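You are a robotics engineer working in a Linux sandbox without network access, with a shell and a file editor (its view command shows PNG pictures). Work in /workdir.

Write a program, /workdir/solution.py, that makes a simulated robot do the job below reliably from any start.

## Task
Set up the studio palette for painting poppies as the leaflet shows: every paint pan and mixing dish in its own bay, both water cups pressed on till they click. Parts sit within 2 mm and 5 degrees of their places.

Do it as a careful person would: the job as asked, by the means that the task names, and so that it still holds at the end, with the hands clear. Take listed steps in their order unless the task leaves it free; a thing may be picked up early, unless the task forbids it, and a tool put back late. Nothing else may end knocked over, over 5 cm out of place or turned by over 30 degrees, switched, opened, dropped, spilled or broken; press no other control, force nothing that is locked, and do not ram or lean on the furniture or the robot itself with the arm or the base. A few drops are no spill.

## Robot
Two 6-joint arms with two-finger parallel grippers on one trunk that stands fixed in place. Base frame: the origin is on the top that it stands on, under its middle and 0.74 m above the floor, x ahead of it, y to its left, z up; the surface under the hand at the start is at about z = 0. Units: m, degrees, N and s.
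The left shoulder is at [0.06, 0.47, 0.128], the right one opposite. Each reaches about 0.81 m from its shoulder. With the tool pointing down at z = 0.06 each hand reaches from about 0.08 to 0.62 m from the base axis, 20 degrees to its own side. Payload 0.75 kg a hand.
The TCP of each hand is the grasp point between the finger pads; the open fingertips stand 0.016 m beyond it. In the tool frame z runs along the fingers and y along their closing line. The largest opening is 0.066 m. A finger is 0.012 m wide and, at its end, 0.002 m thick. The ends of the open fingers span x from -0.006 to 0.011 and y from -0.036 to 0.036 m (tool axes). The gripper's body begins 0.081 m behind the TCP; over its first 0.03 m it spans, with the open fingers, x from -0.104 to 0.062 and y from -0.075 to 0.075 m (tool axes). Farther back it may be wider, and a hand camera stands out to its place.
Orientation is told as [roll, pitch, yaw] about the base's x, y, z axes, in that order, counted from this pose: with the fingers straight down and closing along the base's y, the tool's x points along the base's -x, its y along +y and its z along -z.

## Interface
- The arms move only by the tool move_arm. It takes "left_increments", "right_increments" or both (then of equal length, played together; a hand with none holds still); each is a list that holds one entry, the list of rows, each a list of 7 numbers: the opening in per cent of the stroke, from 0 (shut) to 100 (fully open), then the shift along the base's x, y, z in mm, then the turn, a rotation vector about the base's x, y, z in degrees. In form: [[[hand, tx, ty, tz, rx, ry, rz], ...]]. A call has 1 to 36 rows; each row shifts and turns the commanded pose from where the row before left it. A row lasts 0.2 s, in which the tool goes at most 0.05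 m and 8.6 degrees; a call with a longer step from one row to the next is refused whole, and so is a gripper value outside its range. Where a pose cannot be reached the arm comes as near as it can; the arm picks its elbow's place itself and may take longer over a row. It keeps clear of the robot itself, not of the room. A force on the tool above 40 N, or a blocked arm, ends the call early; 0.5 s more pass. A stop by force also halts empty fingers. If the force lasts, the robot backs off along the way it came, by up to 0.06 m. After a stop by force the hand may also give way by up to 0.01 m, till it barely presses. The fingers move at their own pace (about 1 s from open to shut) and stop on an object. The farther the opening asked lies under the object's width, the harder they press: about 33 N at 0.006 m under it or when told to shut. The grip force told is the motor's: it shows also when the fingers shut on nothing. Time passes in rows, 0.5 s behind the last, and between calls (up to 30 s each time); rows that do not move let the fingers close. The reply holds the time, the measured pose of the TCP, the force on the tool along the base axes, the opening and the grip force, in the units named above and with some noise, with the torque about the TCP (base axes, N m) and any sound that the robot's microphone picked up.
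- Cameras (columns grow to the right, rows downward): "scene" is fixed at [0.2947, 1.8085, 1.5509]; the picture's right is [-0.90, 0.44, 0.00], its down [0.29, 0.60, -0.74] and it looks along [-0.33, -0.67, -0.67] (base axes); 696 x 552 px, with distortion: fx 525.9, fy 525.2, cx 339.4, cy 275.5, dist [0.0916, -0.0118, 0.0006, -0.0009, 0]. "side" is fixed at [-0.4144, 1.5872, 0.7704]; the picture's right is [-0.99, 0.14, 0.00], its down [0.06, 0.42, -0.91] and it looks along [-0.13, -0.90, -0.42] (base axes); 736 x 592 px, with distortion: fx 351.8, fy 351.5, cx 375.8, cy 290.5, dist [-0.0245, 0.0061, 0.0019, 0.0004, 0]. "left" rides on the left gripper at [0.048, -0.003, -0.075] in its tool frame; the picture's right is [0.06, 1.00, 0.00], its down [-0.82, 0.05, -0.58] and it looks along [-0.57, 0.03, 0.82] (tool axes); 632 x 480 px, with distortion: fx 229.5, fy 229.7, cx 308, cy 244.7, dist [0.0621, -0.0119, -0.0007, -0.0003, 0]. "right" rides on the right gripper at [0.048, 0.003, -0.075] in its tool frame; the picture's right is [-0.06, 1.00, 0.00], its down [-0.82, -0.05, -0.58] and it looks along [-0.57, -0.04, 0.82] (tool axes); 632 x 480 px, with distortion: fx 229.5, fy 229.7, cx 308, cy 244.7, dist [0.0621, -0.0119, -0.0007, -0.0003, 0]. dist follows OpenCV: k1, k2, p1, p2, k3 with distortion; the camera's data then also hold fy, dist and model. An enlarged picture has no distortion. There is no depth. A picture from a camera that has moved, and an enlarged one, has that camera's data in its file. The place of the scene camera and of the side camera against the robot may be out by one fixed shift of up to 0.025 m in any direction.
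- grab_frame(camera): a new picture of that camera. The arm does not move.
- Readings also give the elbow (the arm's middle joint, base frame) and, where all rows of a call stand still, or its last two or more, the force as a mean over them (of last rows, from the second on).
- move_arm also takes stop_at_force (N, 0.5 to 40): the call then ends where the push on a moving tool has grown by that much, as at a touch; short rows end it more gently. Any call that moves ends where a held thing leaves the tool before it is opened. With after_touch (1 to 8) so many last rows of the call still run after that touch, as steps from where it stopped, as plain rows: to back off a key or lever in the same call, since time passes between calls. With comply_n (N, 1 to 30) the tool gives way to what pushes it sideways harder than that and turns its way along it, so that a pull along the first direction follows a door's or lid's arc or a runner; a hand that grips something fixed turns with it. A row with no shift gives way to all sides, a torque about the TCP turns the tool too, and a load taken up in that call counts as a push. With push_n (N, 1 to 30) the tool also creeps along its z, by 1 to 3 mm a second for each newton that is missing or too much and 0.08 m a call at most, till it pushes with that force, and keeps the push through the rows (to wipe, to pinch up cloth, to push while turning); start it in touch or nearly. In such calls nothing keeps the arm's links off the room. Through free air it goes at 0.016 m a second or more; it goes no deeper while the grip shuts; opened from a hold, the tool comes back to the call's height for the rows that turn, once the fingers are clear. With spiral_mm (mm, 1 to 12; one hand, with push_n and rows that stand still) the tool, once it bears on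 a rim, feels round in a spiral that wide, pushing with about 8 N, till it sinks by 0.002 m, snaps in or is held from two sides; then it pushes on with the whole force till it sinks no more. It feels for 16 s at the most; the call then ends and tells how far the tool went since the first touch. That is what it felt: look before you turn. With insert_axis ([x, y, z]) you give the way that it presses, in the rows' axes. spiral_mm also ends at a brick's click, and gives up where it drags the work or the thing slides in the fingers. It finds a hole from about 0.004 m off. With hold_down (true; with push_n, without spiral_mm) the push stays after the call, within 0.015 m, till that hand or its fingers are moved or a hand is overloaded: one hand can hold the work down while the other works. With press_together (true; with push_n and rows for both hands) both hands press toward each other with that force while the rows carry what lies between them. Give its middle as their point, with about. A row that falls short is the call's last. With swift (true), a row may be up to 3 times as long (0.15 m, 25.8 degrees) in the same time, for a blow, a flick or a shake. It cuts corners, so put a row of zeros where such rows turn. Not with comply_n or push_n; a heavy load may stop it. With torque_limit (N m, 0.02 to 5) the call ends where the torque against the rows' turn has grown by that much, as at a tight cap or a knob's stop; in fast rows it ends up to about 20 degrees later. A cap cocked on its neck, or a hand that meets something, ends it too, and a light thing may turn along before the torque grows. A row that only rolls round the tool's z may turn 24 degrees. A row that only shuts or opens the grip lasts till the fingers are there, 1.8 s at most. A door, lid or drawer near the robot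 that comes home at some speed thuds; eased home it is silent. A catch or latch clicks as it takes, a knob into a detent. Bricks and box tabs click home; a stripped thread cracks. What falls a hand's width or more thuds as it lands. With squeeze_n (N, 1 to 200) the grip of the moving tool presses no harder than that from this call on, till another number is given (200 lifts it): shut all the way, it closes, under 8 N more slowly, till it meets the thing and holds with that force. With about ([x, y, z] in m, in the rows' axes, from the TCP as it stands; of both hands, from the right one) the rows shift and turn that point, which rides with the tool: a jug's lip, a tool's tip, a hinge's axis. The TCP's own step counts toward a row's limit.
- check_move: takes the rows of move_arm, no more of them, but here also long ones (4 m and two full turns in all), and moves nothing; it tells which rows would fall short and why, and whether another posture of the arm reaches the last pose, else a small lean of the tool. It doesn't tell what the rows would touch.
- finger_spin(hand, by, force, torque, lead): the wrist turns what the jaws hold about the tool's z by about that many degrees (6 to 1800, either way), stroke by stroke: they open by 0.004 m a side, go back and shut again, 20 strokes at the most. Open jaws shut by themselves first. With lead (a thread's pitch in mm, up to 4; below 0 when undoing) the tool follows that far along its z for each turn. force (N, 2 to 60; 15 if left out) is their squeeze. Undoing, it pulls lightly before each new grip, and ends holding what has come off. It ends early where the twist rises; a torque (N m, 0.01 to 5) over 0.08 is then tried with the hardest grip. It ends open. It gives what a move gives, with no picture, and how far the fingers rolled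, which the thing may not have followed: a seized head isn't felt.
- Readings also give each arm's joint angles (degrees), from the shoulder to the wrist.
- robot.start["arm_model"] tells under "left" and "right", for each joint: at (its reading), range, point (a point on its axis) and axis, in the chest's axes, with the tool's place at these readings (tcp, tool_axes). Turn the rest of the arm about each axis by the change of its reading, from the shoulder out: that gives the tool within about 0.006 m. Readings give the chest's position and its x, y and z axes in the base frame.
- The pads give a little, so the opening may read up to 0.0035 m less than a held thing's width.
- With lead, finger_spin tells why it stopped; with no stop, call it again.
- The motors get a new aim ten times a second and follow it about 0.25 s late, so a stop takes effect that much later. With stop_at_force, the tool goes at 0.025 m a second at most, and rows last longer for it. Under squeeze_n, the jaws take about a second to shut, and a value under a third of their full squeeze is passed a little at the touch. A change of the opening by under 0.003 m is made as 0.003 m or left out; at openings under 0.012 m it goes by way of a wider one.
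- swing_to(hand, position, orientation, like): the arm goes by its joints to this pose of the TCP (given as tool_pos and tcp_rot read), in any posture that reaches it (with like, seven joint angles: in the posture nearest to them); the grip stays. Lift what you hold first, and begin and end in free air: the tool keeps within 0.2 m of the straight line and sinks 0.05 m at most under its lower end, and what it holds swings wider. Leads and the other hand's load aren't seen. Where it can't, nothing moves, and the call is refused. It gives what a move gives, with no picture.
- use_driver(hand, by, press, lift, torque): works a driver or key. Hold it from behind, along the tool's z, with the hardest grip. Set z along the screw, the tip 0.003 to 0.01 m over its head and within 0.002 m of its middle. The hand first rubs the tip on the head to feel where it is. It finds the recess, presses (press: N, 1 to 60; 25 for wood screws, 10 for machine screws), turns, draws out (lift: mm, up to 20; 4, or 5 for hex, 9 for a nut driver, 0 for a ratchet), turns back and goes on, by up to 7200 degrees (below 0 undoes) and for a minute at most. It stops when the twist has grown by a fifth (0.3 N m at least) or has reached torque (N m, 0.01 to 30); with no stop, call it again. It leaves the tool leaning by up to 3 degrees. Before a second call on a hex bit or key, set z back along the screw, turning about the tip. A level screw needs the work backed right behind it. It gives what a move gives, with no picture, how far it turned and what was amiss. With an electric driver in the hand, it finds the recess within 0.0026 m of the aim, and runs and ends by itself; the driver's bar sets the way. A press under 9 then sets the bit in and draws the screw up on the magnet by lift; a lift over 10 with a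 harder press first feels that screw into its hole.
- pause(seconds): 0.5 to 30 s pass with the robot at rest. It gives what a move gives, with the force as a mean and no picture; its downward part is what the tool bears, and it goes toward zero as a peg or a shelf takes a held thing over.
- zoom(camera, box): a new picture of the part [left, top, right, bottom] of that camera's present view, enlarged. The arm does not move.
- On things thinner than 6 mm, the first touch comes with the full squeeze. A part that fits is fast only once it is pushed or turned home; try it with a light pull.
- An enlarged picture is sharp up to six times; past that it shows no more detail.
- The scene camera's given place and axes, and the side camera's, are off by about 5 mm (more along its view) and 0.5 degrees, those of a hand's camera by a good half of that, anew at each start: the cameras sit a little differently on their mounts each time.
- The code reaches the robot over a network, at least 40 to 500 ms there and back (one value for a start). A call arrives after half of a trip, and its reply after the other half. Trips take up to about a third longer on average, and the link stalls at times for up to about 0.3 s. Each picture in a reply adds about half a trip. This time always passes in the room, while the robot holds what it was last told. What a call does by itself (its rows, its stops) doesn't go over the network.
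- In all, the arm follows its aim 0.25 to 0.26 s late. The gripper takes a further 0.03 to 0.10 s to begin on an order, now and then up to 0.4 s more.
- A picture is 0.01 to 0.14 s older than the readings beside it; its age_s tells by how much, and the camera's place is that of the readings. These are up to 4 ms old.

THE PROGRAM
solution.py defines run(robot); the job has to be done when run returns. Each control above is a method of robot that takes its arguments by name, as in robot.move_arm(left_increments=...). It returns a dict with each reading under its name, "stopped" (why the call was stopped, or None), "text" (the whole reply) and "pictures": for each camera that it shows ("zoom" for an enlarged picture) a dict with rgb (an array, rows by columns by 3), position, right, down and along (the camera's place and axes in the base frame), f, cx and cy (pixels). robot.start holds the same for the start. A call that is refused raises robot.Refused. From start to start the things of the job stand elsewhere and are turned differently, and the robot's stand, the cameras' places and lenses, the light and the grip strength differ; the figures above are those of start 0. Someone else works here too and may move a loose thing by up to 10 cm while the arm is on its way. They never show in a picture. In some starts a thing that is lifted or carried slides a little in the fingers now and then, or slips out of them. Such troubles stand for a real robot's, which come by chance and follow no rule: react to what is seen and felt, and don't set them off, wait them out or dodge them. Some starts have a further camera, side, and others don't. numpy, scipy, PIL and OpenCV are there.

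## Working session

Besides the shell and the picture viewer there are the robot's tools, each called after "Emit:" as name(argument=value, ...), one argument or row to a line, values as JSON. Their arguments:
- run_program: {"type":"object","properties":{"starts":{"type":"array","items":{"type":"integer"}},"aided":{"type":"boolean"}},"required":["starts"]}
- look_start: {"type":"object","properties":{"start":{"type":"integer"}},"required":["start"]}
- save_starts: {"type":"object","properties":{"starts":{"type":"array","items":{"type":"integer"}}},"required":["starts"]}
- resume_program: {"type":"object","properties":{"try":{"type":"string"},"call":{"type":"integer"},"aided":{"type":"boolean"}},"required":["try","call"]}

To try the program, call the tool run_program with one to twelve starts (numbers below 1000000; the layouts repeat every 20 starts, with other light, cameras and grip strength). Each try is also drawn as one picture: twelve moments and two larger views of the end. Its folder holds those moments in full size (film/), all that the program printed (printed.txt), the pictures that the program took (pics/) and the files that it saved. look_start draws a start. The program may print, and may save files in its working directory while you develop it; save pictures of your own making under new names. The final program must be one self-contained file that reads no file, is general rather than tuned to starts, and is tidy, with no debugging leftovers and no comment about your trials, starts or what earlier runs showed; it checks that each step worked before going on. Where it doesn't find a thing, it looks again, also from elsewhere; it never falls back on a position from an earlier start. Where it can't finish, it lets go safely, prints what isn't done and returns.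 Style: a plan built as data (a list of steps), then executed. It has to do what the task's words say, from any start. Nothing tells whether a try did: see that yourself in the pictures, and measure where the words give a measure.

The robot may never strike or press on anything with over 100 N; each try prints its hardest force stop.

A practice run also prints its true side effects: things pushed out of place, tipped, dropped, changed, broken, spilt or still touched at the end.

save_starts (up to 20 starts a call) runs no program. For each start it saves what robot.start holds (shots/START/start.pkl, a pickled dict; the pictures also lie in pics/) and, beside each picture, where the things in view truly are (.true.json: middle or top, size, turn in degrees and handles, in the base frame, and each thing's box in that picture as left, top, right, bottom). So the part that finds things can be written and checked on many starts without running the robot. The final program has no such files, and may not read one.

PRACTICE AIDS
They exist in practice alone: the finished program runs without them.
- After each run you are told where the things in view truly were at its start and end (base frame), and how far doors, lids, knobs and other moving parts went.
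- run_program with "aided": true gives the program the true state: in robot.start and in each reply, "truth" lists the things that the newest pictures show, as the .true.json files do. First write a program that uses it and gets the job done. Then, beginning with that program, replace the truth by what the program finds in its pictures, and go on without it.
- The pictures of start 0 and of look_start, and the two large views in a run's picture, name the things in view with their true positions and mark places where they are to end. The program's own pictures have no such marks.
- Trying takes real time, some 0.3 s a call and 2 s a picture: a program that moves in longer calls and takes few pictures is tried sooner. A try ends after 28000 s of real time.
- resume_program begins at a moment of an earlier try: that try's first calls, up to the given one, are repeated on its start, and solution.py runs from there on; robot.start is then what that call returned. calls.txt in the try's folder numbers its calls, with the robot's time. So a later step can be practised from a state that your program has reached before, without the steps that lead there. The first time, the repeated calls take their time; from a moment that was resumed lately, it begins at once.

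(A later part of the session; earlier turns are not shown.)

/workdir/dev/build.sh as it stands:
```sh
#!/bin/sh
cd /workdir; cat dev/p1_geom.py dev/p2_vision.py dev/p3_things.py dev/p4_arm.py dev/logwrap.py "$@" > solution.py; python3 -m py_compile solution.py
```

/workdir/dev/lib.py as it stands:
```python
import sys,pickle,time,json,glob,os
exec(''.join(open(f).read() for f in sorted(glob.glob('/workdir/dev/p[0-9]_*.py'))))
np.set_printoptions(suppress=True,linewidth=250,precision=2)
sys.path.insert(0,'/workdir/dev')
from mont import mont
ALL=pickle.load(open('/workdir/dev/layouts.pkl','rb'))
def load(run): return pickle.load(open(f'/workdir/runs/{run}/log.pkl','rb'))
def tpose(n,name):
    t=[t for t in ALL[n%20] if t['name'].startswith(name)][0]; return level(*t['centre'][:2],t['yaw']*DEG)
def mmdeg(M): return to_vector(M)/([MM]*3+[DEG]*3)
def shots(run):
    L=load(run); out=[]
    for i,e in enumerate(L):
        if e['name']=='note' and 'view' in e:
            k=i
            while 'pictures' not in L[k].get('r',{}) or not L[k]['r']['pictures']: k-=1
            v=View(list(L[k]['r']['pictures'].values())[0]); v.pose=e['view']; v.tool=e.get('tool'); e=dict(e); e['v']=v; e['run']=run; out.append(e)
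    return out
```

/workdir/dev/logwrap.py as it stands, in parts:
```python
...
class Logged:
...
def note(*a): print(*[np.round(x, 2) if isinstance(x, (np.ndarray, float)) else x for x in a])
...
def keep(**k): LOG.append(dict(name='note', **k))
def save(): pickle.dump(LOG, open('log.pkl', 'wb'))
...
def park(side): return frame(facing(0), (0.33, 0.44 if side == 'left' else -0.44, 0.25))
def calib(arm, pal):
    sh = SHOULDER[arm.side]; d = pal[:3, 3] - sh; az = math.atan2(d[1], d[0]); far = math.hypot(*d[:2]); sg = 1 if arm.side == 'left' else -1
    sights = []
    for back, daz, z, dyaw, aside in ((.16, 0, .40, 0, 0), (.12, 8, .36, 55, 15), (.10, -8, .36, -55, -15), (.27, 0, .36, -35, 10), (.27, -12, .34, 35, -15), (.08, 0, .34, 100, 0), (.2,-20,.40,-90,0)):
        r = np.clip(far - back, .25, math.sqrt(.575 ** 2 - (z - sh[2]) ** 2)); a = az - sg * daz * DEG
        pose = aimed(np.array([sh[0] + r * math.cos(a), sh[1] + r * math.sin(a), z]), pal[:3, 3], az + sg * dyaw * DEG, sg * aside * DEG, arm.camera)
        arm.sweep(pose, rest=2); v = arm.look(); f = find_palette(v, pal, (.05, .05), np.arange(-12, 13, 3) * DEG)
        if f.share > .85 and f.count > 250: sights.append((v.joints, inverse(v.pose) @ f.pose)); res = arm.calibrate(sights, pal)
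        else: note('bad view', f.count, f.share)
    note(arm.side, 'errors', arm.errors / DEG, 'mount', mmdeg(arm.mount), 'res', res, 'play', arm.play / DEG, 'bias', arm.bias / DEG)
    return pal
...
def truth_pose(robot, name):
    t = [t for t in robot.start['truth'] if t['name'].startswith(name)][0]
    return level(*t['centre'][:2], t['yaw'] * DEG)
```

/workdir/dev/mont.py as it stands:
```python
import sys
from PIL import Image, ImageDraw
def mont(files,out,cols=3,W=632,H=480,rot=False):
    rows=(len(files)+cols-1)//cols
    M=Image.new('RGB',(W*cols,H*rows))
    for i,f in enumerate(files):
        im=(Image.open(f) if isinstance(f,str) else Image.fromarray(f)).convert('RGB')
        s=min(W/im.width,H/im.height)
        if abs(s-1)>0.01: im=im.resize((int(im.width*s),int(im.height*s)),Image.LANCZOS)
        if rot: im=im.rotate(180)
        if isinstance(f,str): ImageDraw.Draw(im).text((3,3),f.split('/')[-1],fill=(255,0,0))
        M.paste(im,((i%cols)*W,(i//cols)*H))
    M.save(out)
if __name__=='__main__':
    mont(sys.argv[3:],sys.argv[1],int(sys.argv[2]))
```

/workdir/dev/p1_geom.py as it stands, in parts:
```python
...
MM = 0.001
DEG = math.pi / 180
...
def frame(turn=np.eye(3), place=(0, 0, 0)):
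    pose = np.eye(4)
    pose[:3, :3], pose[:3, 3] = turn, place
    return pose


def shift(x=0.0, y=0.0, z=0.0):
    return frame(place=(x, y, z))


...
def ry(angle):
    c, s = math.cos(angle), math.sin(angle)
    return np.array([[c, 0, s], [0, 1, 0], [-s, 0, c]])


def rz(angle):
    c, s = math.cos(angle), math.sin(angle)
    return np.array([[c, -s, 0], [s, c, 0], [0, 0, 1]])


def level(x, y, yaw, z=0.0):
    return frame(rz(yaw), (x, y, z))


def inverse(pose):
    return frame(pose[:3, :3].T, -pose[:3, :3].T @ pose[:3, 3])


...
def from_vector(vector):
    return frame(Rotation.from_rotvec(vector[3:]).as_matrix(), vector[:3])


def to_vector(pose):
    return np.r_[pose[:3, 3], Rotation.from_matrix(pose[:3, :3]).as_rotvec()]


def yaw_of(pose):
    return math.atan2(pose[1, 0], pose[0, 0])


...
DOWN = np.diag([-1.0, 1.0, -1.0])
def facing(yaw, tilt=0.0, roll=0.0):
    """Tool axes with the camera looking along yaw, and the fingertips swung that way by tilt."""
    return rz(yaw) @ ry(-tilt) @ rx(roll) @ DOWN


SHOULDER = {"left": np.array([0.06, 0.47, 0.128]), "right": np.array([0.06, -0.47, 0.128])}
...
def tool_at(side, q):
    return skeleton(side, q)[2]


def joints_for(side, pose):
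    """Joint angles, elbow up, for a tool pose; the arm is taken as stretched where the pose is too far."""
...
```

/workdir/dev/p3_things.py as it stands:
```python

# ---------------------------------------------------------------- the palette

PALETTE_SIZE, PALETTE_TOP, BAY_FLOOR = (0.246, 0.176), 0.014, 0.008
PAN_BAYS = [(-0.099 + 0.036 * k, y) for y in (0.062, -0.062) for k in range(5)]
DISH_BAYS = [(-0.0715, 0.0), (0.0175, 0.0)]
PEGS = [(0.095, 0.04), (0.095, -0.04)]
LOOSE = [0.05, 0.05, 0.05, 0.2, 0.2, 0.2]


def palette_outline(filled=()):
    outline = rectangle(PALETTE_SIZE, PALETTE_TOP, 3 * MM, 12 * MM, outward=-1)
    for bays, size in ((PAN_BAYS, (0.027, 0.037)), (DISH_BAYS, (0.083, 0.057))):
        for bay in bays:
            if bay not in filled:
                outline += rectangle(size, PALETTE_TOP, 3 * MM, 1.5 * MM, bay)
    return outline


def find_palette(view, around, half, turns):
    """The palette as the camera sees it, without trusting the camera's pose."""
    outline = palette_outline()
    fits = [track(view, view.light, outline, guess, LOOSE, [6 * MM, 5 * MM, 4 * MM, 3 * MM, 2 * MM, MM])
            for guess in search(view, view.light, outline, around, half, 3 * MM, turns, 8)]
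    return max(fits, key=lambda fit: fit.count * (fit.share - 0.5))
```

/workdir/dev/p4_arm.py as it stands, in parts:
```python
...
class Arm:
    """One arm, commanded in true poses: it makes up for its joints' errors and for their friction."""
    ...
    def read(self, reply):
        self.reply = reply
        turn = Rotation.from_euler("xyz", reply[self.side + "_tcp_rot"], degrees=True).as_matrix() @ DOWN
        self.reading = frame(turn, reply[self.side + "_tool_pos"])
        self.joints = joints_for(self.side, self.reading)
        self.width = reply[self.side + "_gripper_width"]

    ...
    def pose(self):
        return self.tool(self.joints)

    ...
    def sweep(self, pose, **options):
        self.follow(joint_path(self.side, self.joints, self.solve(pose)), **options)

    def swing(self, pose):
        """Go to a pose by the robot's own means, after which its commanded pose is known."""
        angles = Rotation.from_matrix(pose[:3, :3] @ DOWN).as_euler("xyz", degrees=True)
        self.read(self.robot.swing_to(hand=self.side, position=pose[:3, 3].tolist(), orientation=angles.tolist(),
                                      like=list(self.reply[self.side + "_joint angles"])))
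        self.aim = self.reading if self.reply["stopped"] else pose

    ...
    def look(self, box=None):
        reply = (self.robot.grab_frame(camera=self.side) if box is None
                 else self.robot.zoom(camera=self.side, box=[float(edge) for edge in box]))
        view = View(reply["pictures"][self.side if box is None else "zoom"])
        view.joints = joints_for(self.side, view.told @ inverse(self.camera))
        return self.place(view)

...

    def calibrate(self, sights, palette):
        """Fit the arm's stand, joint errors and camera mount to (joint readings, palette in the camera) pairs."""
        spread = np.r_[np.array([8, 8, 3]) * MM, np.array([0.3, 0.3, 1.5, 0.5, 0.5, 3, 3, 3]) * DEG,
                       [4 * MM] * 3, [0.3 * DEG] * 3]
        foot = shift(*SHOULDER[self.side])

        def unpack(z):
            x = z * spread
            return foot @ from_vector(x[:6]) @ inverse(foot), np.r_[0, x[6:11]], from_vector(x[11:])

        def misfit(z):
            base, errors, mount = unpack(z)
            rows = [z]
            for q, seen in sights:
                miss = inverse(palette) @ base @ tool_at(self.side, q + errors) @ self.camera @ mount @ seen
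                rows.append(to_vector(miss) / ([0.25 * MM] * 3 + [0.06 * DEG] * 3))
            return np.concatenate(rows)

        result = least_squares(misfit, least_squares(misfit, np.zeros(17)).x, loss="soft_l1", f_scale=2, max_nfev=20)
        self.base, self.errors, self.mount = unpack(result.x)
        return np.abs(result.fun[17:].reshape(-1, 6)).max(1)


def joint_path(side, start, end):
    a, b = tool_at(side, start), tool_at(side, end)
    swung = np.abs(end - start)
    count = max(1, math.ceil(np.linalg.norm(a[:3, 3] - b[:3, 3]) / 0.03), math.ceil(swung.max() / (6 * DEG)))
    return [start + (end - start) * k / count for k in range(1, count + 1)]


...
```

Emit:
run_program(
  starts=[8,9],
  aided=true,
)

```text
start 8: the program ran to its end; ended at 117 s after 75 calls; force stops 1, the hardest at 44 N; side effects: none; picture: runs/011_start8/film.png
truly, at the start (base frame, m): studio palette middle [0.376, -0.011, 0.01], turned -90.0 degrees; scarlet paint pan middle [0.187, -0.064, 0.008], turned -152.0 degrees; rose paint pan middle [0.207, 0.007, 0.008], turned -20.0 degrees; sienna paint pan middle [0.496, 0.249, 0.008], turned -100.0 degrees; orange paint pan middle [0.456, -0.399, 0.008], turned 104.0 degrees; lemon paint pan middle [0.099, 0.119, 0.008], turned 73.0 degrees; grey paint pan middle [0.148, -0.312, 0.008], turned -99.0 degrees; ultramarine paint pan middle [0.361, -0.241, 0.008], turned -118.0 degrees; turquoise paint pan middle [0.237, 0.334, 0.008], turned 4.0 degrees; sap green paint pan middle [0.241, 0.199, 0.008], turned 138.0 degrees; violet paint pan middle [0.113, -0.135, 0.008], turned -17.0 degrees; plain mixing dish middle [0.332, 0.271, 0.008], turned 58.0 degrees; divided mixing dish middle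 [0.433, -0.29, 0.008], turned -96.0 degrees; clip-on water cup middle [0.196, -0.149, 0.019], turned -93.0 degrees; clip-on water cup middle [0.221, 0.073, 0.019], turned 174.0 degrees; palette leaflet middle [0.593, -0.034, 0.133], turned -89.0 degrees
truly, at the end (base frame, m): studio palette middle [0.374, -0.012, 0.01], turned -90.0 degrees; scarlet paint pan middle [0.187, -0.064, 0.008], turned -152.0 degrees; rose paint pan middle [0.207, 0.007, 0.008], turned -20.0 degrees; sienna paint pan middle [0.496, 0.249, 0.008], turned -100.0 degrees; orange paint pan middle [0.456, -0.399, 0.008], turned 104.0 degrees; lemon paint pan middle [0.099, 0.119, 0.008], turned 73.0 degrees; grey paint pan middle [0.148, -0.312, 0.008], turned -99.0 degrees; ultramarine paint pan middle [0.361, -0.241, 0.008], turned -118.0 degrees; turquoise paint pan middle [0.237, 0.334, 0.008], turned 4.0 degrees; sap green paint pan middle [0.241, 0.199, 0.008], turned 138.0 degrees; violet paint pan middle [0.113, -0.135, 0.008], turned -17.0 degrees; plain mixing dish middle [0.332, 0.271, 0.008], turned 58.0 degrees; divided mixing dish middle [0.433, -0.29, 0.008], turned -96.0 degrees; clip-on water cup middle [0.335, -0.107, 0.032], turned -111.0 degrees; clip-on water cup middle [0.221, 0.073, 0.019], turned 174.0 degrees; medium poppy stem middle [0.396, 0.452, 0.076], turned -90.0 degrees
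.0 []
pal 455 0.97 [-0.11  0.16  0.08  0.05  0.03  0.01]
offset -2 0
  above      [-1.94  0.88 12.22  0.34 -0.35 -0.48] F [2.3 2.6 5.2] cmd [1.7 0.4 1.7] w 40.0 []
  3          [-1.1  -0.89  6.02 -0.38 -0.38  0.26] F [-4.1 -5.   9.9] cmd [ 1.3 -0.1 -1.7] w 40.0 []
  -2         [ 0.16 -0.7  -0.38 -0.02 -0.39  0.17] F [1.6 2.2 8.5] cmd [-0.2 -0.5 -0.3] w 40.0 []
pal 443 0.98 [ 0.92 -1.06 -0.02  0.05  0.04 -0.22]
offset 0 -1
  above      [-1.39  0.08  5.55  0.12  0.53  0.01] F [0.9 2.1 5. ] cmd [0.2 1.2 2.4] w 40.0 []
  3          [-0.32 -0.89  1.94 -0.2   0.11  0.3 ] F [-1.4  0.2  3. ] cmd [2.1 0.1 3.5] w 40.0 []
  -2         [ 0.54 -1.01 -0.35 -0.21  0.01  0.28] F [3.  2.4 9.5] cmd [ 1.2 -0.3  0.7] w 40.0 []
pal 447 0.97 [ 0.6  -0.43 -0.16  0.03  0.03 -0.06]
offset 1 0
  above      [-0.45 -0.41  5.85 -0.1   0.28  0.75] F [0.9 1.5 4.7] cmd [-0.5  2.5  2.9] w 40.0 []
  3          [ 0.72 -0.47  4.33 -0.07 -0.03 -0.68] F [-0.5 -1.1  6.7] cmd [-0.7  3.   1.5] w 40.0 []
  -2         [ 0.86 -0.71 -0.18 -0.19  0.07 -0.53] F [ 0.5 -0.2  9.4] cmd [-1.   2.9  1. ] w 40.0 []
pal 455 0.97 [-0.15  0.07 -0.03  0.03  0.02 -0.02]
offset 0 0
  above      [-0.27  0.33  9.06  0.03  0.12  0.18] F [0.9 1.6 4.7] cmd [1.3 0.8 2.4] w 40.0 []
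  3          [-0.24 -0.66  2.43 -0.09  0.23 -0.09] F [1.1 0.1 3.7] cmd [1.4 0.9 2.9] w 40.0 []
  -2         [ 0.41 -0.7  -0.13 -0.01  0.04 -0.21] F [1.6 2.  8.3] cmd [0.3 1.1 0.5] w 40.0 []
  push 5     [ 0.41 -0.71 -0.23 -0.01  0.04 -0.21] F [1.9 2.8 9.6] cmd [0.3 1.1 0.6] w 40.0 []
  push 10    [ 0.69 -0.72 -1.53 -0.12 -0.17 -0.05] F [ 0.7  1.2 10.2] cmd [0.3 0.9 1.9] w 40.0 ['heard: snap']
  push 15    [ 0.9  -0.7  -1.61 -0.12 -0.37 -0.07] F [-3.2 -4.  15.6] cmd [0.3 0.8 2. ] w 40.0 []
  push 20    [ 1.57 -0.94 -2.59 -0.13 -0.67 -0.1 ] F [-6.2 -7.8 23.3] cmd [-0.1  0.5  3. ] w 40.0 []
  push 25    [ 4.71 -0.97 -7.39 -0.17 -1.57 -0.11] F [-6.5 -8.1 25.5] cmd [-1.4 -1.7  7.9] w 40.3 []
  STOPPED 70 stopped in row 4 (right hand): the force on the tool passed its limit at 44 N (the readings are from after the stop); the commanded pose is now the measured one
  push 30    [ 5.22 -0.86 -8.5  -0.27 -1.67 -0.04] F [-1.9 -3.3 -2.2] cmd [0. 0. 0.] w 40.0 ['stops so far: 1, the hardest at 44 N', 'stopped in row 4 (right hand): the force on the tool passed its limit at 44 N (the readings are from after the stop); the commanded pose is now the measured one']
pal 604 0.98 [-0.11 -0.19  0.19  0.02  0.03 -0.  ]
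end 1.0 [ 0.   -0.01 -0.68 -0.   -0.   -0.  ]

start 9: the program ran to its end; ended at 115 s after 75 calls; force stops 1, the hardest at 45 N; side effects: none; picture: runs/011_start9/film.png
truly, at the start (base frame, m): studio palette middle [0.333, -0.008, 0.01], turned -89.0 degrees; scarlet paint pan middle [0.162, -0.186, 0.008], turned -84.0 degrees; rose paint pan middle [0.458, 0.313, 0.008], turned -154.0 degrees; sienna paint pan middle [0.322, 0.273, 0.008], turned 140.0 degrees; orange paint pan middle [0.156, -0.033, 0.008], turned 93.0 degrees; lemon paint pan middle [0.391, 0.334, 0.008], turned -123.0 degrees; grey paint pan middle [0.145, -0.281, 0.008], turned -40.0 degrees; ultramarine paint pan middle [0.093, -0.071, 0.008], turned -88.0 degrees; turquoise paint pan middle [0.136, 0.115, 0.008], turned 132.0 degrees; sap green paint pan middle [0.046, 0.213, 0.008], turned 48.0 degrees; violet paint pan middle [0.179, -0.114, 0.008], turned -64.0 degrees; plain mixing dish middle [0.228, 0.316, 0.008], turned 3.0 degrees; divided mixing dish middle [0.272, -0.392, 0.008], turned 2.0 degrees; clip-on water cup middle [0.24, 0.173, 0.019], turned 25.0 degrees; clip-on water cup middle [0.333, -0.245, 0.019], turned -134.0 degrees; palette leaflet middle [0.545, -0.083, 0.133], turned -90.0 degrees
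truly, at the end (base frame, m): studio palette middle [0.332, -0.009, 0.01], turned -89.0 degrees; scarlet paint pan middle [0.162, -0.186, 0.008], turned -84.0 degrees; rose paint pan middle [0.458, 0.313, 0.008], turned -154.0 degrees; sienna paint pan middle [0.322, 0.273, 0.008], turned 140.0 degrees; orange paint pan middle [0.156, -0.033, 0.008], turned 93.0 degrees; lemon paint pan middle [0.391, 0.334, 0.008], turned -123.0 degrees; grey paint pan middle [0.145, -0.281, 0.008], turned -40.0 degrees; ultramarine paint pan middle [0.093, -0.071, 0.008], turned -88.0 degrees; turquoise paint pan middle [0.136, 0.115, 0.008], turned 132.0 degrees; sap green paint pan middle [0.046, 0.213, 0.008], turned 48.0 degrees; violet paint pan middle [0.179, -0.114, 0.008], turned -64.0 degrees; plain mixing dish middle [0.228, 0.316, 0.008], turned 3.0 degrees; divided mixing dish middle [0.272, -0.392, 0.008], turned 2.0 degrees; clip-on water cup middle [0.24, 0.173, 0.019], turned 25.0 degrees; clip-on water cup middle [0.293, -0.104, 0.032], turned -108.0 degrees; medium poppy stem middle [0.346, 0.452, 0.076], turned -90.0 degrees
 [-0.14 -0.02  0.11  0.02  0.03 -0.  ]
offset -2 0
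  above      [-1.32 -0.23 11.27 -0.12 -0.65  0.21] F [0.6 1.8 1.7] cmd [1.8 0.6 4.5] w 39.9 []
  3          [-1.98  0.04  3.68  0.02 -0.17 -0.25] F [-4.4 -5.2  5.9] cmd [1.3 0.5 0.6] w 39.9 []
  -2         [-0.91 -0.27  3.6   0.01 -0.37 -0.24] F [-1.4 -3.4 12.5] cmd [ 0.5 -0.1 -4.3] w 39.9 []
pal 492 0.91 [ 0.03 -0.08  0.1   0.04  0.03  0.04]
offset 0 -1
  above      [ 0.25 -2.62  9.03 -0.21 -0.26 -0.31] F [0.6 0.9 3.7] cmd [0.3 1.4 2.3] w 39.9 []
  3          [-0.71 -1.29  3.21  0.08  0.16  0.24] F [ 0.7 -1.   7.3] cmd [-0.9  3.   2.1] w 39.9 []
  -2         [ 1.93 -0.88  3.3  -0.01 -0.54  0.26] F [ 0.3  0.8 12.3] cmd [-0.9  0.4 -2.9] w 39.9 []
pal 492 0.89 [ 0.12 -0.03 -0.02  0.03  0.05 -0.05]
offset 1 0
  above      [ 0.65 -2.36  7.8  -0.02  0.45 -0.12] F [0.8 1.6 4.3] cmd [1.6 0.9 2.6] w 39.9 []
  3          [ 1.47 -0.52  3.1  -0.29 -0.15  0.29] F [0.4 0.5 5.8] cmd [-0.2  1.7  2.6] w 39.9 []
  -2         [ 3.92  0.51  0.22  0.12 -0.77 -0.2 ] F [1.9 2.9 4.9] cmd [-1.1 -0.1  0.6] w 39.9 []
pal 482 0.91 [ 0.38 -0.17  0.06  0.03  0.06 -0.05]
offset 0 0
  above      [-1.54 -0.68  5.1  -0.09  0.63 -0.32] F [-1.8 -0.9  3. ] cmd [0.6 1.9 3.6] w 39.9 []
  3          [ 0.69  0.25  3.88 -0.   -0.25  0.14] F [0.7 1.9 3.3] cmd [-0.4  2.   2.8] w 39.9 []
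  -2         [ 3.15  0.26  2.26  0.01 -0.96  0.09] F [0.8 2.3 7. ] cmd [-1.1  0.1 -0.5] w 39.9 []
  push 5     [ 3.23  0.84 -2.29  0.12 -0.85  0.22] F [ 0.5 -0.2  8.9] cmd [-0.8 -0.3  4. ] w 39.9 []
  push 10    [ 3.64  0.82 -2.56  0.12 -1.05  0.24] F [ 0.5 -0.3 12.9] cmd [-1.  -0.5  4.3] w 39.9 []
  push 15    [ 3.64  0.88 -2.63  0.12 -1.26  0.15] F [-0.7 -1.5 15. ] cmd [-0.9 -0.4  4.4] w 39.9 []
  push 20    [ 4.2   0.95 -3.8   0.13 -1.56  0.17] F [-4.6 -7.  22.7] cmd [-1.1 -0.7  5.6] w 39.9 []
  push 25    [ 5.27  0.73 -9.25  0.05 -1.95  0.31] F [-4.8 -7.4 28.6] cmd [-1.8 -1.2 11.1] w 39.9 ['heard: snap']
  STOPPED 70 stopped in row 5 (right hand): the force on the tool passed its limit at 45 N (the readings are from after the stop); the commanded pose is now the measured one
  push 30    [ 5.43  0.93 -9.25  0.05 -2.03  0.71] F [-2.7 -1.6 -0.5] cmd [0. 0. 0.] w 39.9 ['stops so far: 1, the hardest at 45 N', 'stopped in row 5 (right hand): the force on the tool passed its limit at 45 N (the readings are from after the stop); the commanded pose is now the measured one']
pal 629 0.95 [ 0.09 -0.39 -0.05  0.01  0.02 -0.01]
end 1.0 [ 0.16 -0.13 -1.02  0.01 -0.03  0.  ]
```

```bash
cd /workdir; cut -c1-170 runs/011_start9/printed.txt | head -16; cut -c1-170 runs/011_start8/printed.txt | head -13; ls runs/011_start9/pics | tr '\n' ' '; python3 dev/mont.py v/a.png 4 $(ls runs/011_start9/pics/*zoom*.png | tail -4) $(ls runs/011_start8/pics/*zoom*.png | tail -4)
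```

```text
right errors [ 0.   -0.07 -0.37 -2.55 -1.77  0.25] mount [-2.11  1.72 -1.43  0.19  0.24  0.18] res [0.65 1.24 0.72 0.96 1.96 0.71 1.17] play [0.12 0.68 0.41 0.3  0.3  0.2
cup 66 1.0 [ 3.1  -1.58  0.13 -0.   -0.    0.  ]
width 40.6 [ 0.2  -1.3   0.29 -0.05 -0.31  0.01]
pal 484 0.92 [-0.04  0.46 -0.1   0.03  0.03 -0.1 ]
offset 5 0
  above      [ 5.2  -0.02  8.91 -0.41 -0.06  0.14] F [1.6 0.8 4.5] cmd [0.3 1.3 3.1] w 40.6 []
  3          [ 5.74  1.1   5.25 -0.01 -0.16  0.23] F [0.1 1.2 9.3] cmd [1.  0.2 0.9] w 40.6 []
  -2         [ 8.55  1.51  4.51  0.09 -0.86  0.18] F [-0.5 -0.1 10.1] cmd [-0.  -1.9 -3.3] w 40.6 []
pal 487 0.89 [ 0.11 -0.03  0.09  0.02  0.05 -0.03]
offset 0 2
  above      [ 0.76  3.21 10.39  0.28 -0.57  0.08] F [0.  1.3 3.5] cmd [0.8 0.9 2.1] w 40.6 []
  3          [ 0.26  2.54  5.71 -0.18 -0.18 -0.08] F [-3.8 -4.7 11.5] cmd [ 2.4 -0.8 -2.9] w 40.6 []
  -2         [ 2.35  1.57  3.1   0.01 -0.47 -0.03] F [-1.6 -3.5 14.3] cmd [-0.7 -1.  -5.2] w 39.9 []
pal 490 0.91 [-0.14 -0.02  0.11  0.02  0.03 -0.  ]
offset -2 0
  above      [-1.32 -0.23 11.27 -0.12 -0.65  0.21] F [0.6 1.8 1.7] cmd [1.8 0.6 4.5] w 39.9 []
right errors [ 0.   -0.47  0.26  3.7  -1.22 -0.89] mount [ 0.94 -1.28 -0.54 -0.29 -0.18 -0.14] res [1.56 0.98 0.79 1.3  0.65 1.34 1.14] play [0.17 0.63 0.36 0.25 0.25 0.2
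cup 32 1.0 [-0.14  0.54  0.16  0.   -0.01 -0.  ]
width 40.3 [ 0.46  0.73  1.28 -0.4  -0.14  0.1 ]
pal 449 0.95 [ 0.2   0.65  0.37  0.06  0.05 -0.11]
offset 5 0
  above      [ 4.75  0.05 10.27 -0.03  0.04 -0.08] F [2.2 3.4 5. ] cmd [0.5 1.1 1.9] w 40.3 []
  3          [ 6.54 -0.35  5.35 -0.07 -0.86 -0.1 ] F [ 1.8  2.2 10.2] cmd [-0.3  0.4 -0.4] w 40.0 []
  -2         [ 8.69 -0.42  5.07  0.21 -1.47 -0.2 ] F [ 0.1  1.2 13. ] cmd [-1.7 -0.3 -4.8] w 40.0 []
pal 454 0.94 [ 0.11 -0.18 -0.16  0.03  0.03 -0.  ]
offset 0 2
  above      [-0.2   2.83 10.66 -0.05 -0.26  0.25] F [5.  6.9 0.5] cmd [0.1 2.7 8. ] w 40.0 []
  3          [ 0.89  2.91  5.99  0.03 -0.34 -0.18] F [ 2.5  1.2 10.1] cmd [1.5 0.2 0.9] w 40.0 []
  -2         [ 2.31  2.89  5.82  0.03 -0.64 -0.2 ] F [-2.1 -0.9 13.7] cmd [ 1.4 -1.3 -4. ] w 40.0 []
000_left.json 000_left.png 000_right.json 000_right.png 000_scene.json 000_scene.png 000_side.json 000_side.png 005_right.json 005_right.png 007_right.json 007_right.png 010_right.json 010_right.png 012_right.json 012_right.png 015_right.json 015_right.png 018_right.json 018_right.png 022_right.json 022_right.png 026_zoom.json 026_zoom.png 032_zoom.json 032_zoom.png 037_right.json 037_right.png 044_right.json 044_right.png 052_right.json 052_right.png 059_right.json 059_right.png 066_right.json 066_right.png 073_right.json 073_right.png 079_zoom.json 079_zoom.png 088_zoom.json 088_zoom.png 092_right.json 092_right.png 093_zoom.json 093_zoom.png 
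```

View /workdir/v/a.png

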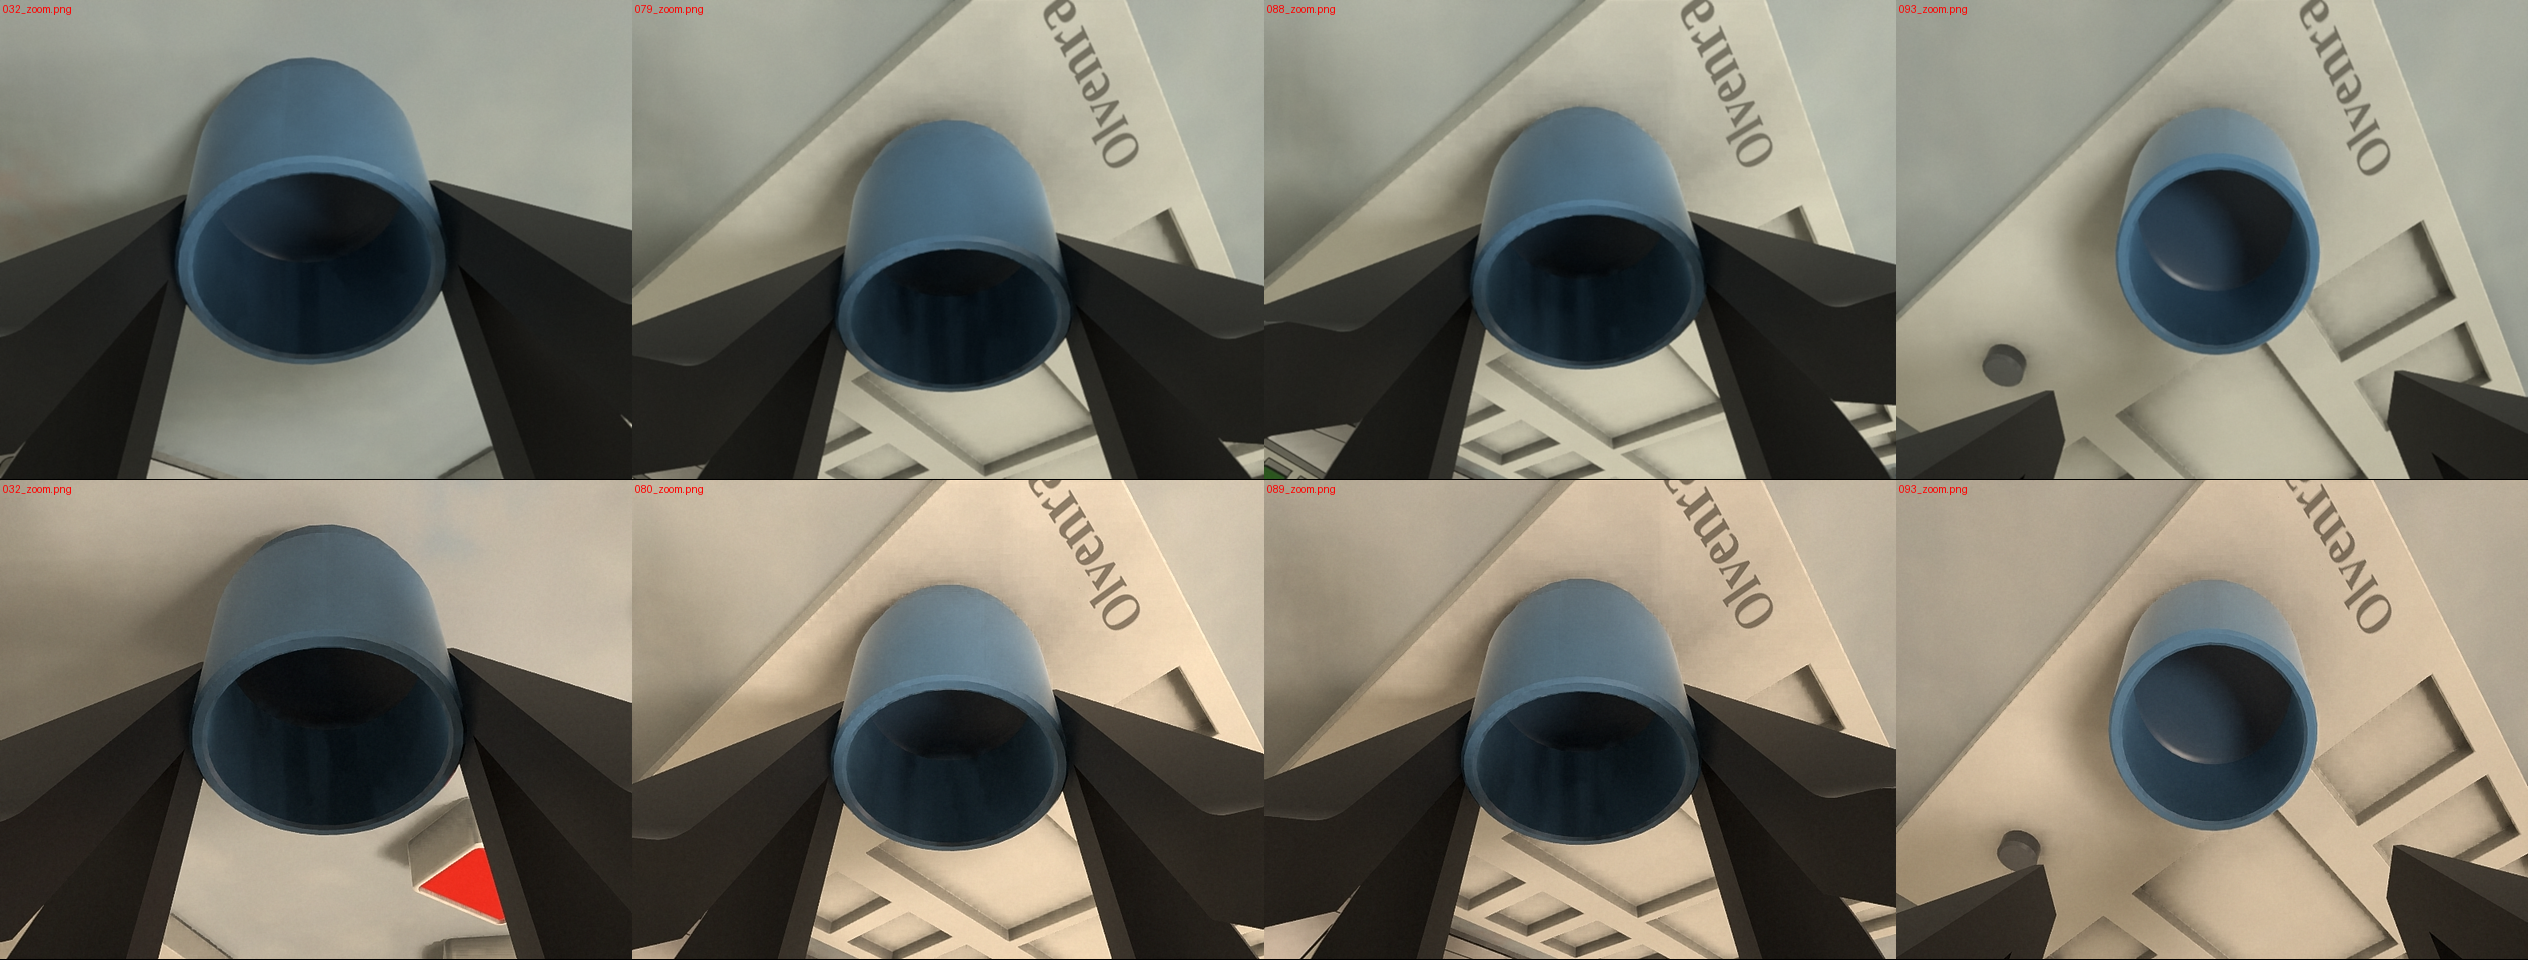

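```bash
cd /workdir; cat > dev/t8.py <<'EOF'
exec(open('dev/lib.py').read())
def jac(side,q):
    T=tool_at(side,q); J=[]
    for a in np.eye(6):
        U=tool_at(side,q+1e-5*a); J.append(np.r_[U[:3,3]-T[:3,3],Rotation.from_matrix(U[:3,:3]@T[:3,:3].T).as_rotvec()]/1e-5)
    return np.array(J).T
for run in ('011_start8','011_start9','010_start13','010_start12','009_start6'):
  L=load(run)
  if run=='011_start8': print([ (k,v) for e in L if 'r' in e and 'snap' in e['r']['text'] for k,v in e['r'].items() if k not in('text','truth')])
  for side in ('left','right'):
    aim=None; E=[];T=[];Q=[]
    for e in L:
        if e['name']=='swing_to' and e['k']['hand']==side: aim=frame(Rotation.from_euler('xyz',e['k']['orientation'],degrees=True).as_matrix()@DOWN,e['k']['position'])
        if e['name']=='move_arm' and side+'_increments' in e['k'] and aim is not None:
            if 'push_n' in e['k']: break
            for r in e['k'][side+'_increments'][0]: aim=frame(Rotation.from_rotvec(r[4:],degrees=True).as_matrix()@aim[:3,:3],aim[:3,3]+np.array(r[1:4])*MM)
            r=e['r']; rd=frame(Rotation.from_euler("xyz", r[side + "_tcp_rot"], degrees=True).as_matrix() @ DOWN,r[side+'_tool_pos'])
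            if r['stopped']: aim=rd; continue
            q=joints_for(side,rd); E.append(joints_for(side,aim)-q); T.append(-jac(side,q).T@np.r_[r.get(side+'_mean force',r[side+'_force']),r[side+'_wrist_torque']]); Q.append(q)
    if len(E)<10: continue
    E,T=np.array(E),np.array(T); out=[]
    for j in range(6):
        p=np.polyfit(T[:,j],E[:,j],1); out.append((1/p[0],p[1]/DEG,np.std(E[:,j]-np.polyval(p,T[:,j]))/DEG,np.std(E[:,j])/DEG))
    print(run,side,len(E)); print(np.array(out).T)
EOF
python3 dev/t8.py
```

```text
[('stopped', None), ('t', 105.4), ('left_tool_pos', [0.3291, 0.4399, 0.2461]), ('left_tcp_rot', [0.1, 0.9, -0.1]), ('left_force', [0.9, -0.2, 0.2]), ('left_mean force', [0.21, -0.29, -0.09]), ('left_wrist_torque', [0.02, 0.0, 0.02]), ('left_gripper_width', 0.0659), ('left_grasp_force', 0.1), ('left_joint angles', [6.4, -16.1, 0.0, 103.6, 0.0, 93.4, 6.2]), ('left_elbow', [0.034, 0.473, 0.433]), ('right_tool_pos', [0.3384, -0.1055, 0.0459]), ('right_tcp_rot', [-2.9, -8.9, 55.3]), ('right_force', [0.7, 1.2, 10.2]), ('right_mean force', [1.1, 1.29, 13.02]), ('right_wrist_torque', [-0.23, 0.12, 0.03]), ('right_gripper_width', 0.04), ('right_grasp_force', 17.9), ('right_joint angles', [53.8, 21.2, 0.0, 97.4, -3.4, 52.6, 0.5]), ('right_elbow', [0.1571, -0.3379, 0.3861]), ("right joints allow a turn about the tool's z of", [170.0, -170.0]), ('chest position', [0.0001, -0.0002, 0.128]), ('chest axes', [[1.0, 0.0, 0.0001], [0.0, 1.0, 0.0], [-0.0001, 0.0, 1.0]]), ('heard', 'snap'), ('pictures', {})]
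011_start8 right 46
[[  431.35   266.79   397.93  1787.6  -1417.15    45.34]
 [    0.01    -0.81    -0.39     0.03    -0.14    -0.  ]
 [    0.17     0.4      0.22     0.19     0.29     0.27]
 [    0.18     0.65     0.43     0.19     0.29     0.27]]
011_start9 right 46
[[  631.2    228.56   310.96   388.39 -1139.66   -34.09]
 [   -0.02    -0.7     -0.4      0.02    -0.09    -0.  ]
 [    0.14     0.38     0.2      0.26     0.28     0.24]
 [    0.14     0.64     0.42     0.26     0.28     0.25]]
010_start13 left 72
[[ 437.65  270.47  326.78 -292.91 -758.05  -31.63]
 [  -0.01   -0.62   -0.43   -0.04   -0.04   -0.01]
 [   0.15    0.52    0.33    0.24    0.29    0.26]
 [   0.16    0.62    0.54    0.25    0.31    0.27]]
010_start13 right 31
[[-2388.75   231.55   357.77  -513.6  -1040.31   -12.7 ]
 [   -0.03    -0.67    -0.35    -0.02    -0.05     0.02]
 [    0.2      0.44     0.32     0.37     0.2      0.33]
 [    0.2      0.6      0.52     0.37     0.21     0.38]]
010_start12 left 94
[[1022.64  235.17  370.27 -813.16 -704.55  -32.22]
 [   0.03   -0.77   -0.39   -0.02   -0.03    0.04]
 [   0.15    0.57    0.26    0.31    0.26    0.27]
 [   0.15    0.75    0.5     0.31    0.29    0.29]]
010_start12 right 72
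[[  798.09   212.28   375.57   447.07 -1039.94   -29.59]
 [   -0.04    -0.76    -0.36     0.06    -0.05     0.  ]
 [    0.16     0.5      0.27     0.27     0.3      0.24]
 [    0.17     0.68     0.47     0.28     0.31     0.26]]
009_start6 left 30
[[ 404.08  215.72  496.71  -97.88 5023.92  -55.99]
 [   0.11   -0.65   -0.38   -0.02   -0.09    0.09]
 [   0.17    0.29    0.26    0.22    0.28    0.25]
 [   0.18    0.55    0.34    0.24    0.28    0.26]]
```

```bash
cd /workdir; python3 - <<'EOF'
import re
s=open('dev/p3_things.py').read()
s=s.replace("(0.246, 0.176), 0.014, 0.008","(0.246, 0.176), 0.013, 0.007").replace("turns, 8)]","turns, 12)]")
open('dev/p3_things.py','w').write(s)
s=open('dev/p4_arm.py').read()
old=s[s.index("    def calibrate"):s.index("def joint_path")]
new='''    def calibrate(self, sights, palette, doubt):
        """Fit the arm's stand, joint errors and camera mount to (joint readings, palette in the camera) pairs.

        The palette's pose may be out by doubt. Gives that pose anew, and each pair's misfit.
        """
        spread = np.r_[np.array([6, 6, 3]) * MM, np.array([0.3, 0.3, 1.5, 0.5, 0.5, 3, 3, 3]) * DEG,
                       [4 * MM] * 3, [0.3 * DEG] * 3, doubt, doubt, 3 * doubt]
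        foot = shift(*SHOULDER[self.side])

        def unpack(z):
            x = z * spread
            return (foot @ from_vector(x[:6]) @ inverse(foot), np.r_[0, x[6:11]], from_vector(x[11:17]),
                    palette @ level(*x[17:]))

        def misfit(z):
            base, errors, mount, lying = unpack(z)
            rows = [z]
            for q, seen in sights:
                miss = inverse(lying) @ base @ tool_at(self.side, q + errors) @ self.camera @ mount @ seen
                rows.append(to_vector(miss) / ([0.25 * MM] * 3 + [0.06 * DEG] * 3))
            return np.concatenate(rows)

        result = least_squares(misfit, least_squares(misfit, np.zeros(20)).x, loss="soft_l1", f_scale=2, max_nfev=20)
        self.base, self.errors, self.mount, lying = unpack(result.x)
        return lying, np.abs(result.fun[20:].reshape(-1, 6)).max(1)


'''
s=s.replace(old,new); open('dev/p4_arm.py','w').write(s)
s=open('dev/logwrap.py').read()
s=s.replace("def calib(arm, pal):","def calib(arm, pal, doubt=0.0):").replace("res = arm.calibrate(sights, pal)","pal, res = arm.calibrate(sights, pal, doubt)")
s=s.replace("v = arm.look(); f = find_palette(v, pal, (.05, .05), np.arange(-12, 13, 3) * DEG)","v = arm.look(); keep(view=v.pose, joints=v.joints, side=arm.side, what='calib'); f = find_palette(v, pal, (.05, .05), np.arange(-12, 13, 3) * DEG); note('  sight', f.count, f.share)")
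open('dev/logwrap.py','w').write(s)
EOF
cat > dev/e8.py <<'EOF'
def lookout(side, x, y, yaw, tilt):
    s = 1 if side == 'left' else -1
    return frame(facing(s * yaw * DEG, tilt * DEG), (x, s * y, 0.3))
LOOKOUTS = [(.36, .15, 0, 0), (.47, .2, 0, 15), (.46, .4, 0, 15), (.34, .44, -90, -12), (.34, .27, -90, 0), (.32, .1, -90, 0), (.17, .2, 0, -5), (.3, .33, 0, 0)]
def run(robot):
    robot = Logged(robot)
    try:
        arms = {s: Arm(robot, s) for s in ('left', 'right')}
        for a in arms.values(): a.swing(frame(facing(0), (0.33, 0.44 if a.side == 'left' else -0.44, 0.3)))
        A = arms['right']; pal = None
        for k in range(len(LOOKOUTS)):
            A.sweep(lookout('right', *LOOKOUTS[k]), rest=2); v = A.look(); t0 = time.time()
            f = find_palette(v, shift(.35, -.05), (.25, .33), np.arange(0, 360, 4) * DEG); note('wide', k, f.count, f.share, time.time() - t0); keep(view=v.pose, joints=v.joints, side='right', what='wide')
            if f.share > .8 and f.count > 250:
                pal, _ = A.calibrate([(v.joints, inverse(v.pose) @ f.pose)], level(*f.pose[:2, 3], yaw_of(f.pose)), .05); break
        note('first', mmdeg(inverse(truth_pose(robot, 'studio')) @ pal))
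        for s in ('right', 'left'):
            A = arms[s]; pal = calib(A, pal, .05 if s == 'right' else 0); keep(cal=(A.side, A.base, A.errors, A.mount, A.camera), pal=pal)
            for k, o in enumerate(LOOKOUTS):
                A.sweep(lookout(s, *o), rest=2); v = A.look(); keep(view=v.pose, joints=v.joints, side=s, what='survey', k=k)
            if s == 'left':
                A.sweep(frame(facing(0, 60 * DEG), (.42, .1, .3)), rest=2); v = A.look(); keep(view=v.pose, side=s, what='leaflet')
            A.sweep(frame(facing(0), (0.33, 0.44 if s == 'left' else -0.44, 0.3)))
        note('final', mmdeg(inverse(truth_pose(robot, 'studio')) @ pal))
    finally: save()
EOF
sh dev/build.sh dev/e8.py; python3 - <<'EOF'
exec(open('/workdir/dev/lib.py').read())
exec(open('/workdir/dev/e8.py').read().split('def run')[0])
for o in LOOKOUTS:
    q=joints_for('right',lookout('right',*o)); print(o,q/DEG,(SHOULDER['right'] + rz(q[0]) @ ry(q[1]) @ [0, 0, .3])[1].round(3))
print(joints_for('left',frame(facing(0, 60 * DEG), (.42, .1, .3)))/DEG)
EOF
```

```text
(0.36, 0.15, 0, 0) [ 46.85  20.3   47.99   0.   111.71  46.85] -0.394
(0.47, 0.2, 0, 15) [37.   22.48 45.92 -9.08 99.41 34.55] -0.401
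(0.46, 0.4, 0, 15) [11.36  0.57 76.82 -2.93 87.89 11.09] -0.469
(0.34, 0.44, -90, -12) [ 14.33 -12.1   90.26 -12.01 104.53 -78.42] -0.486
(0.34, 0.27, -90, 0) [ 35.54  -1.35  77.78   0.   103.57 -54.46] -0.474
(0.32, 0.1, -90, 0) [ 54.9   24.56  41.11   0.   114.33 -35.1 ] -0.368
(0.17, 0.2, 0, -5) [ 64.74 -10.16  87.62   4.67 104.63  65.84] -0.518
(0.3, 0.33, 0, 0) [ 30.26 -13.99  91.24   0.   102.75  30.26] -0.507
[-63.18  10.82  81.4   57.92  65.81 -77.86]
```

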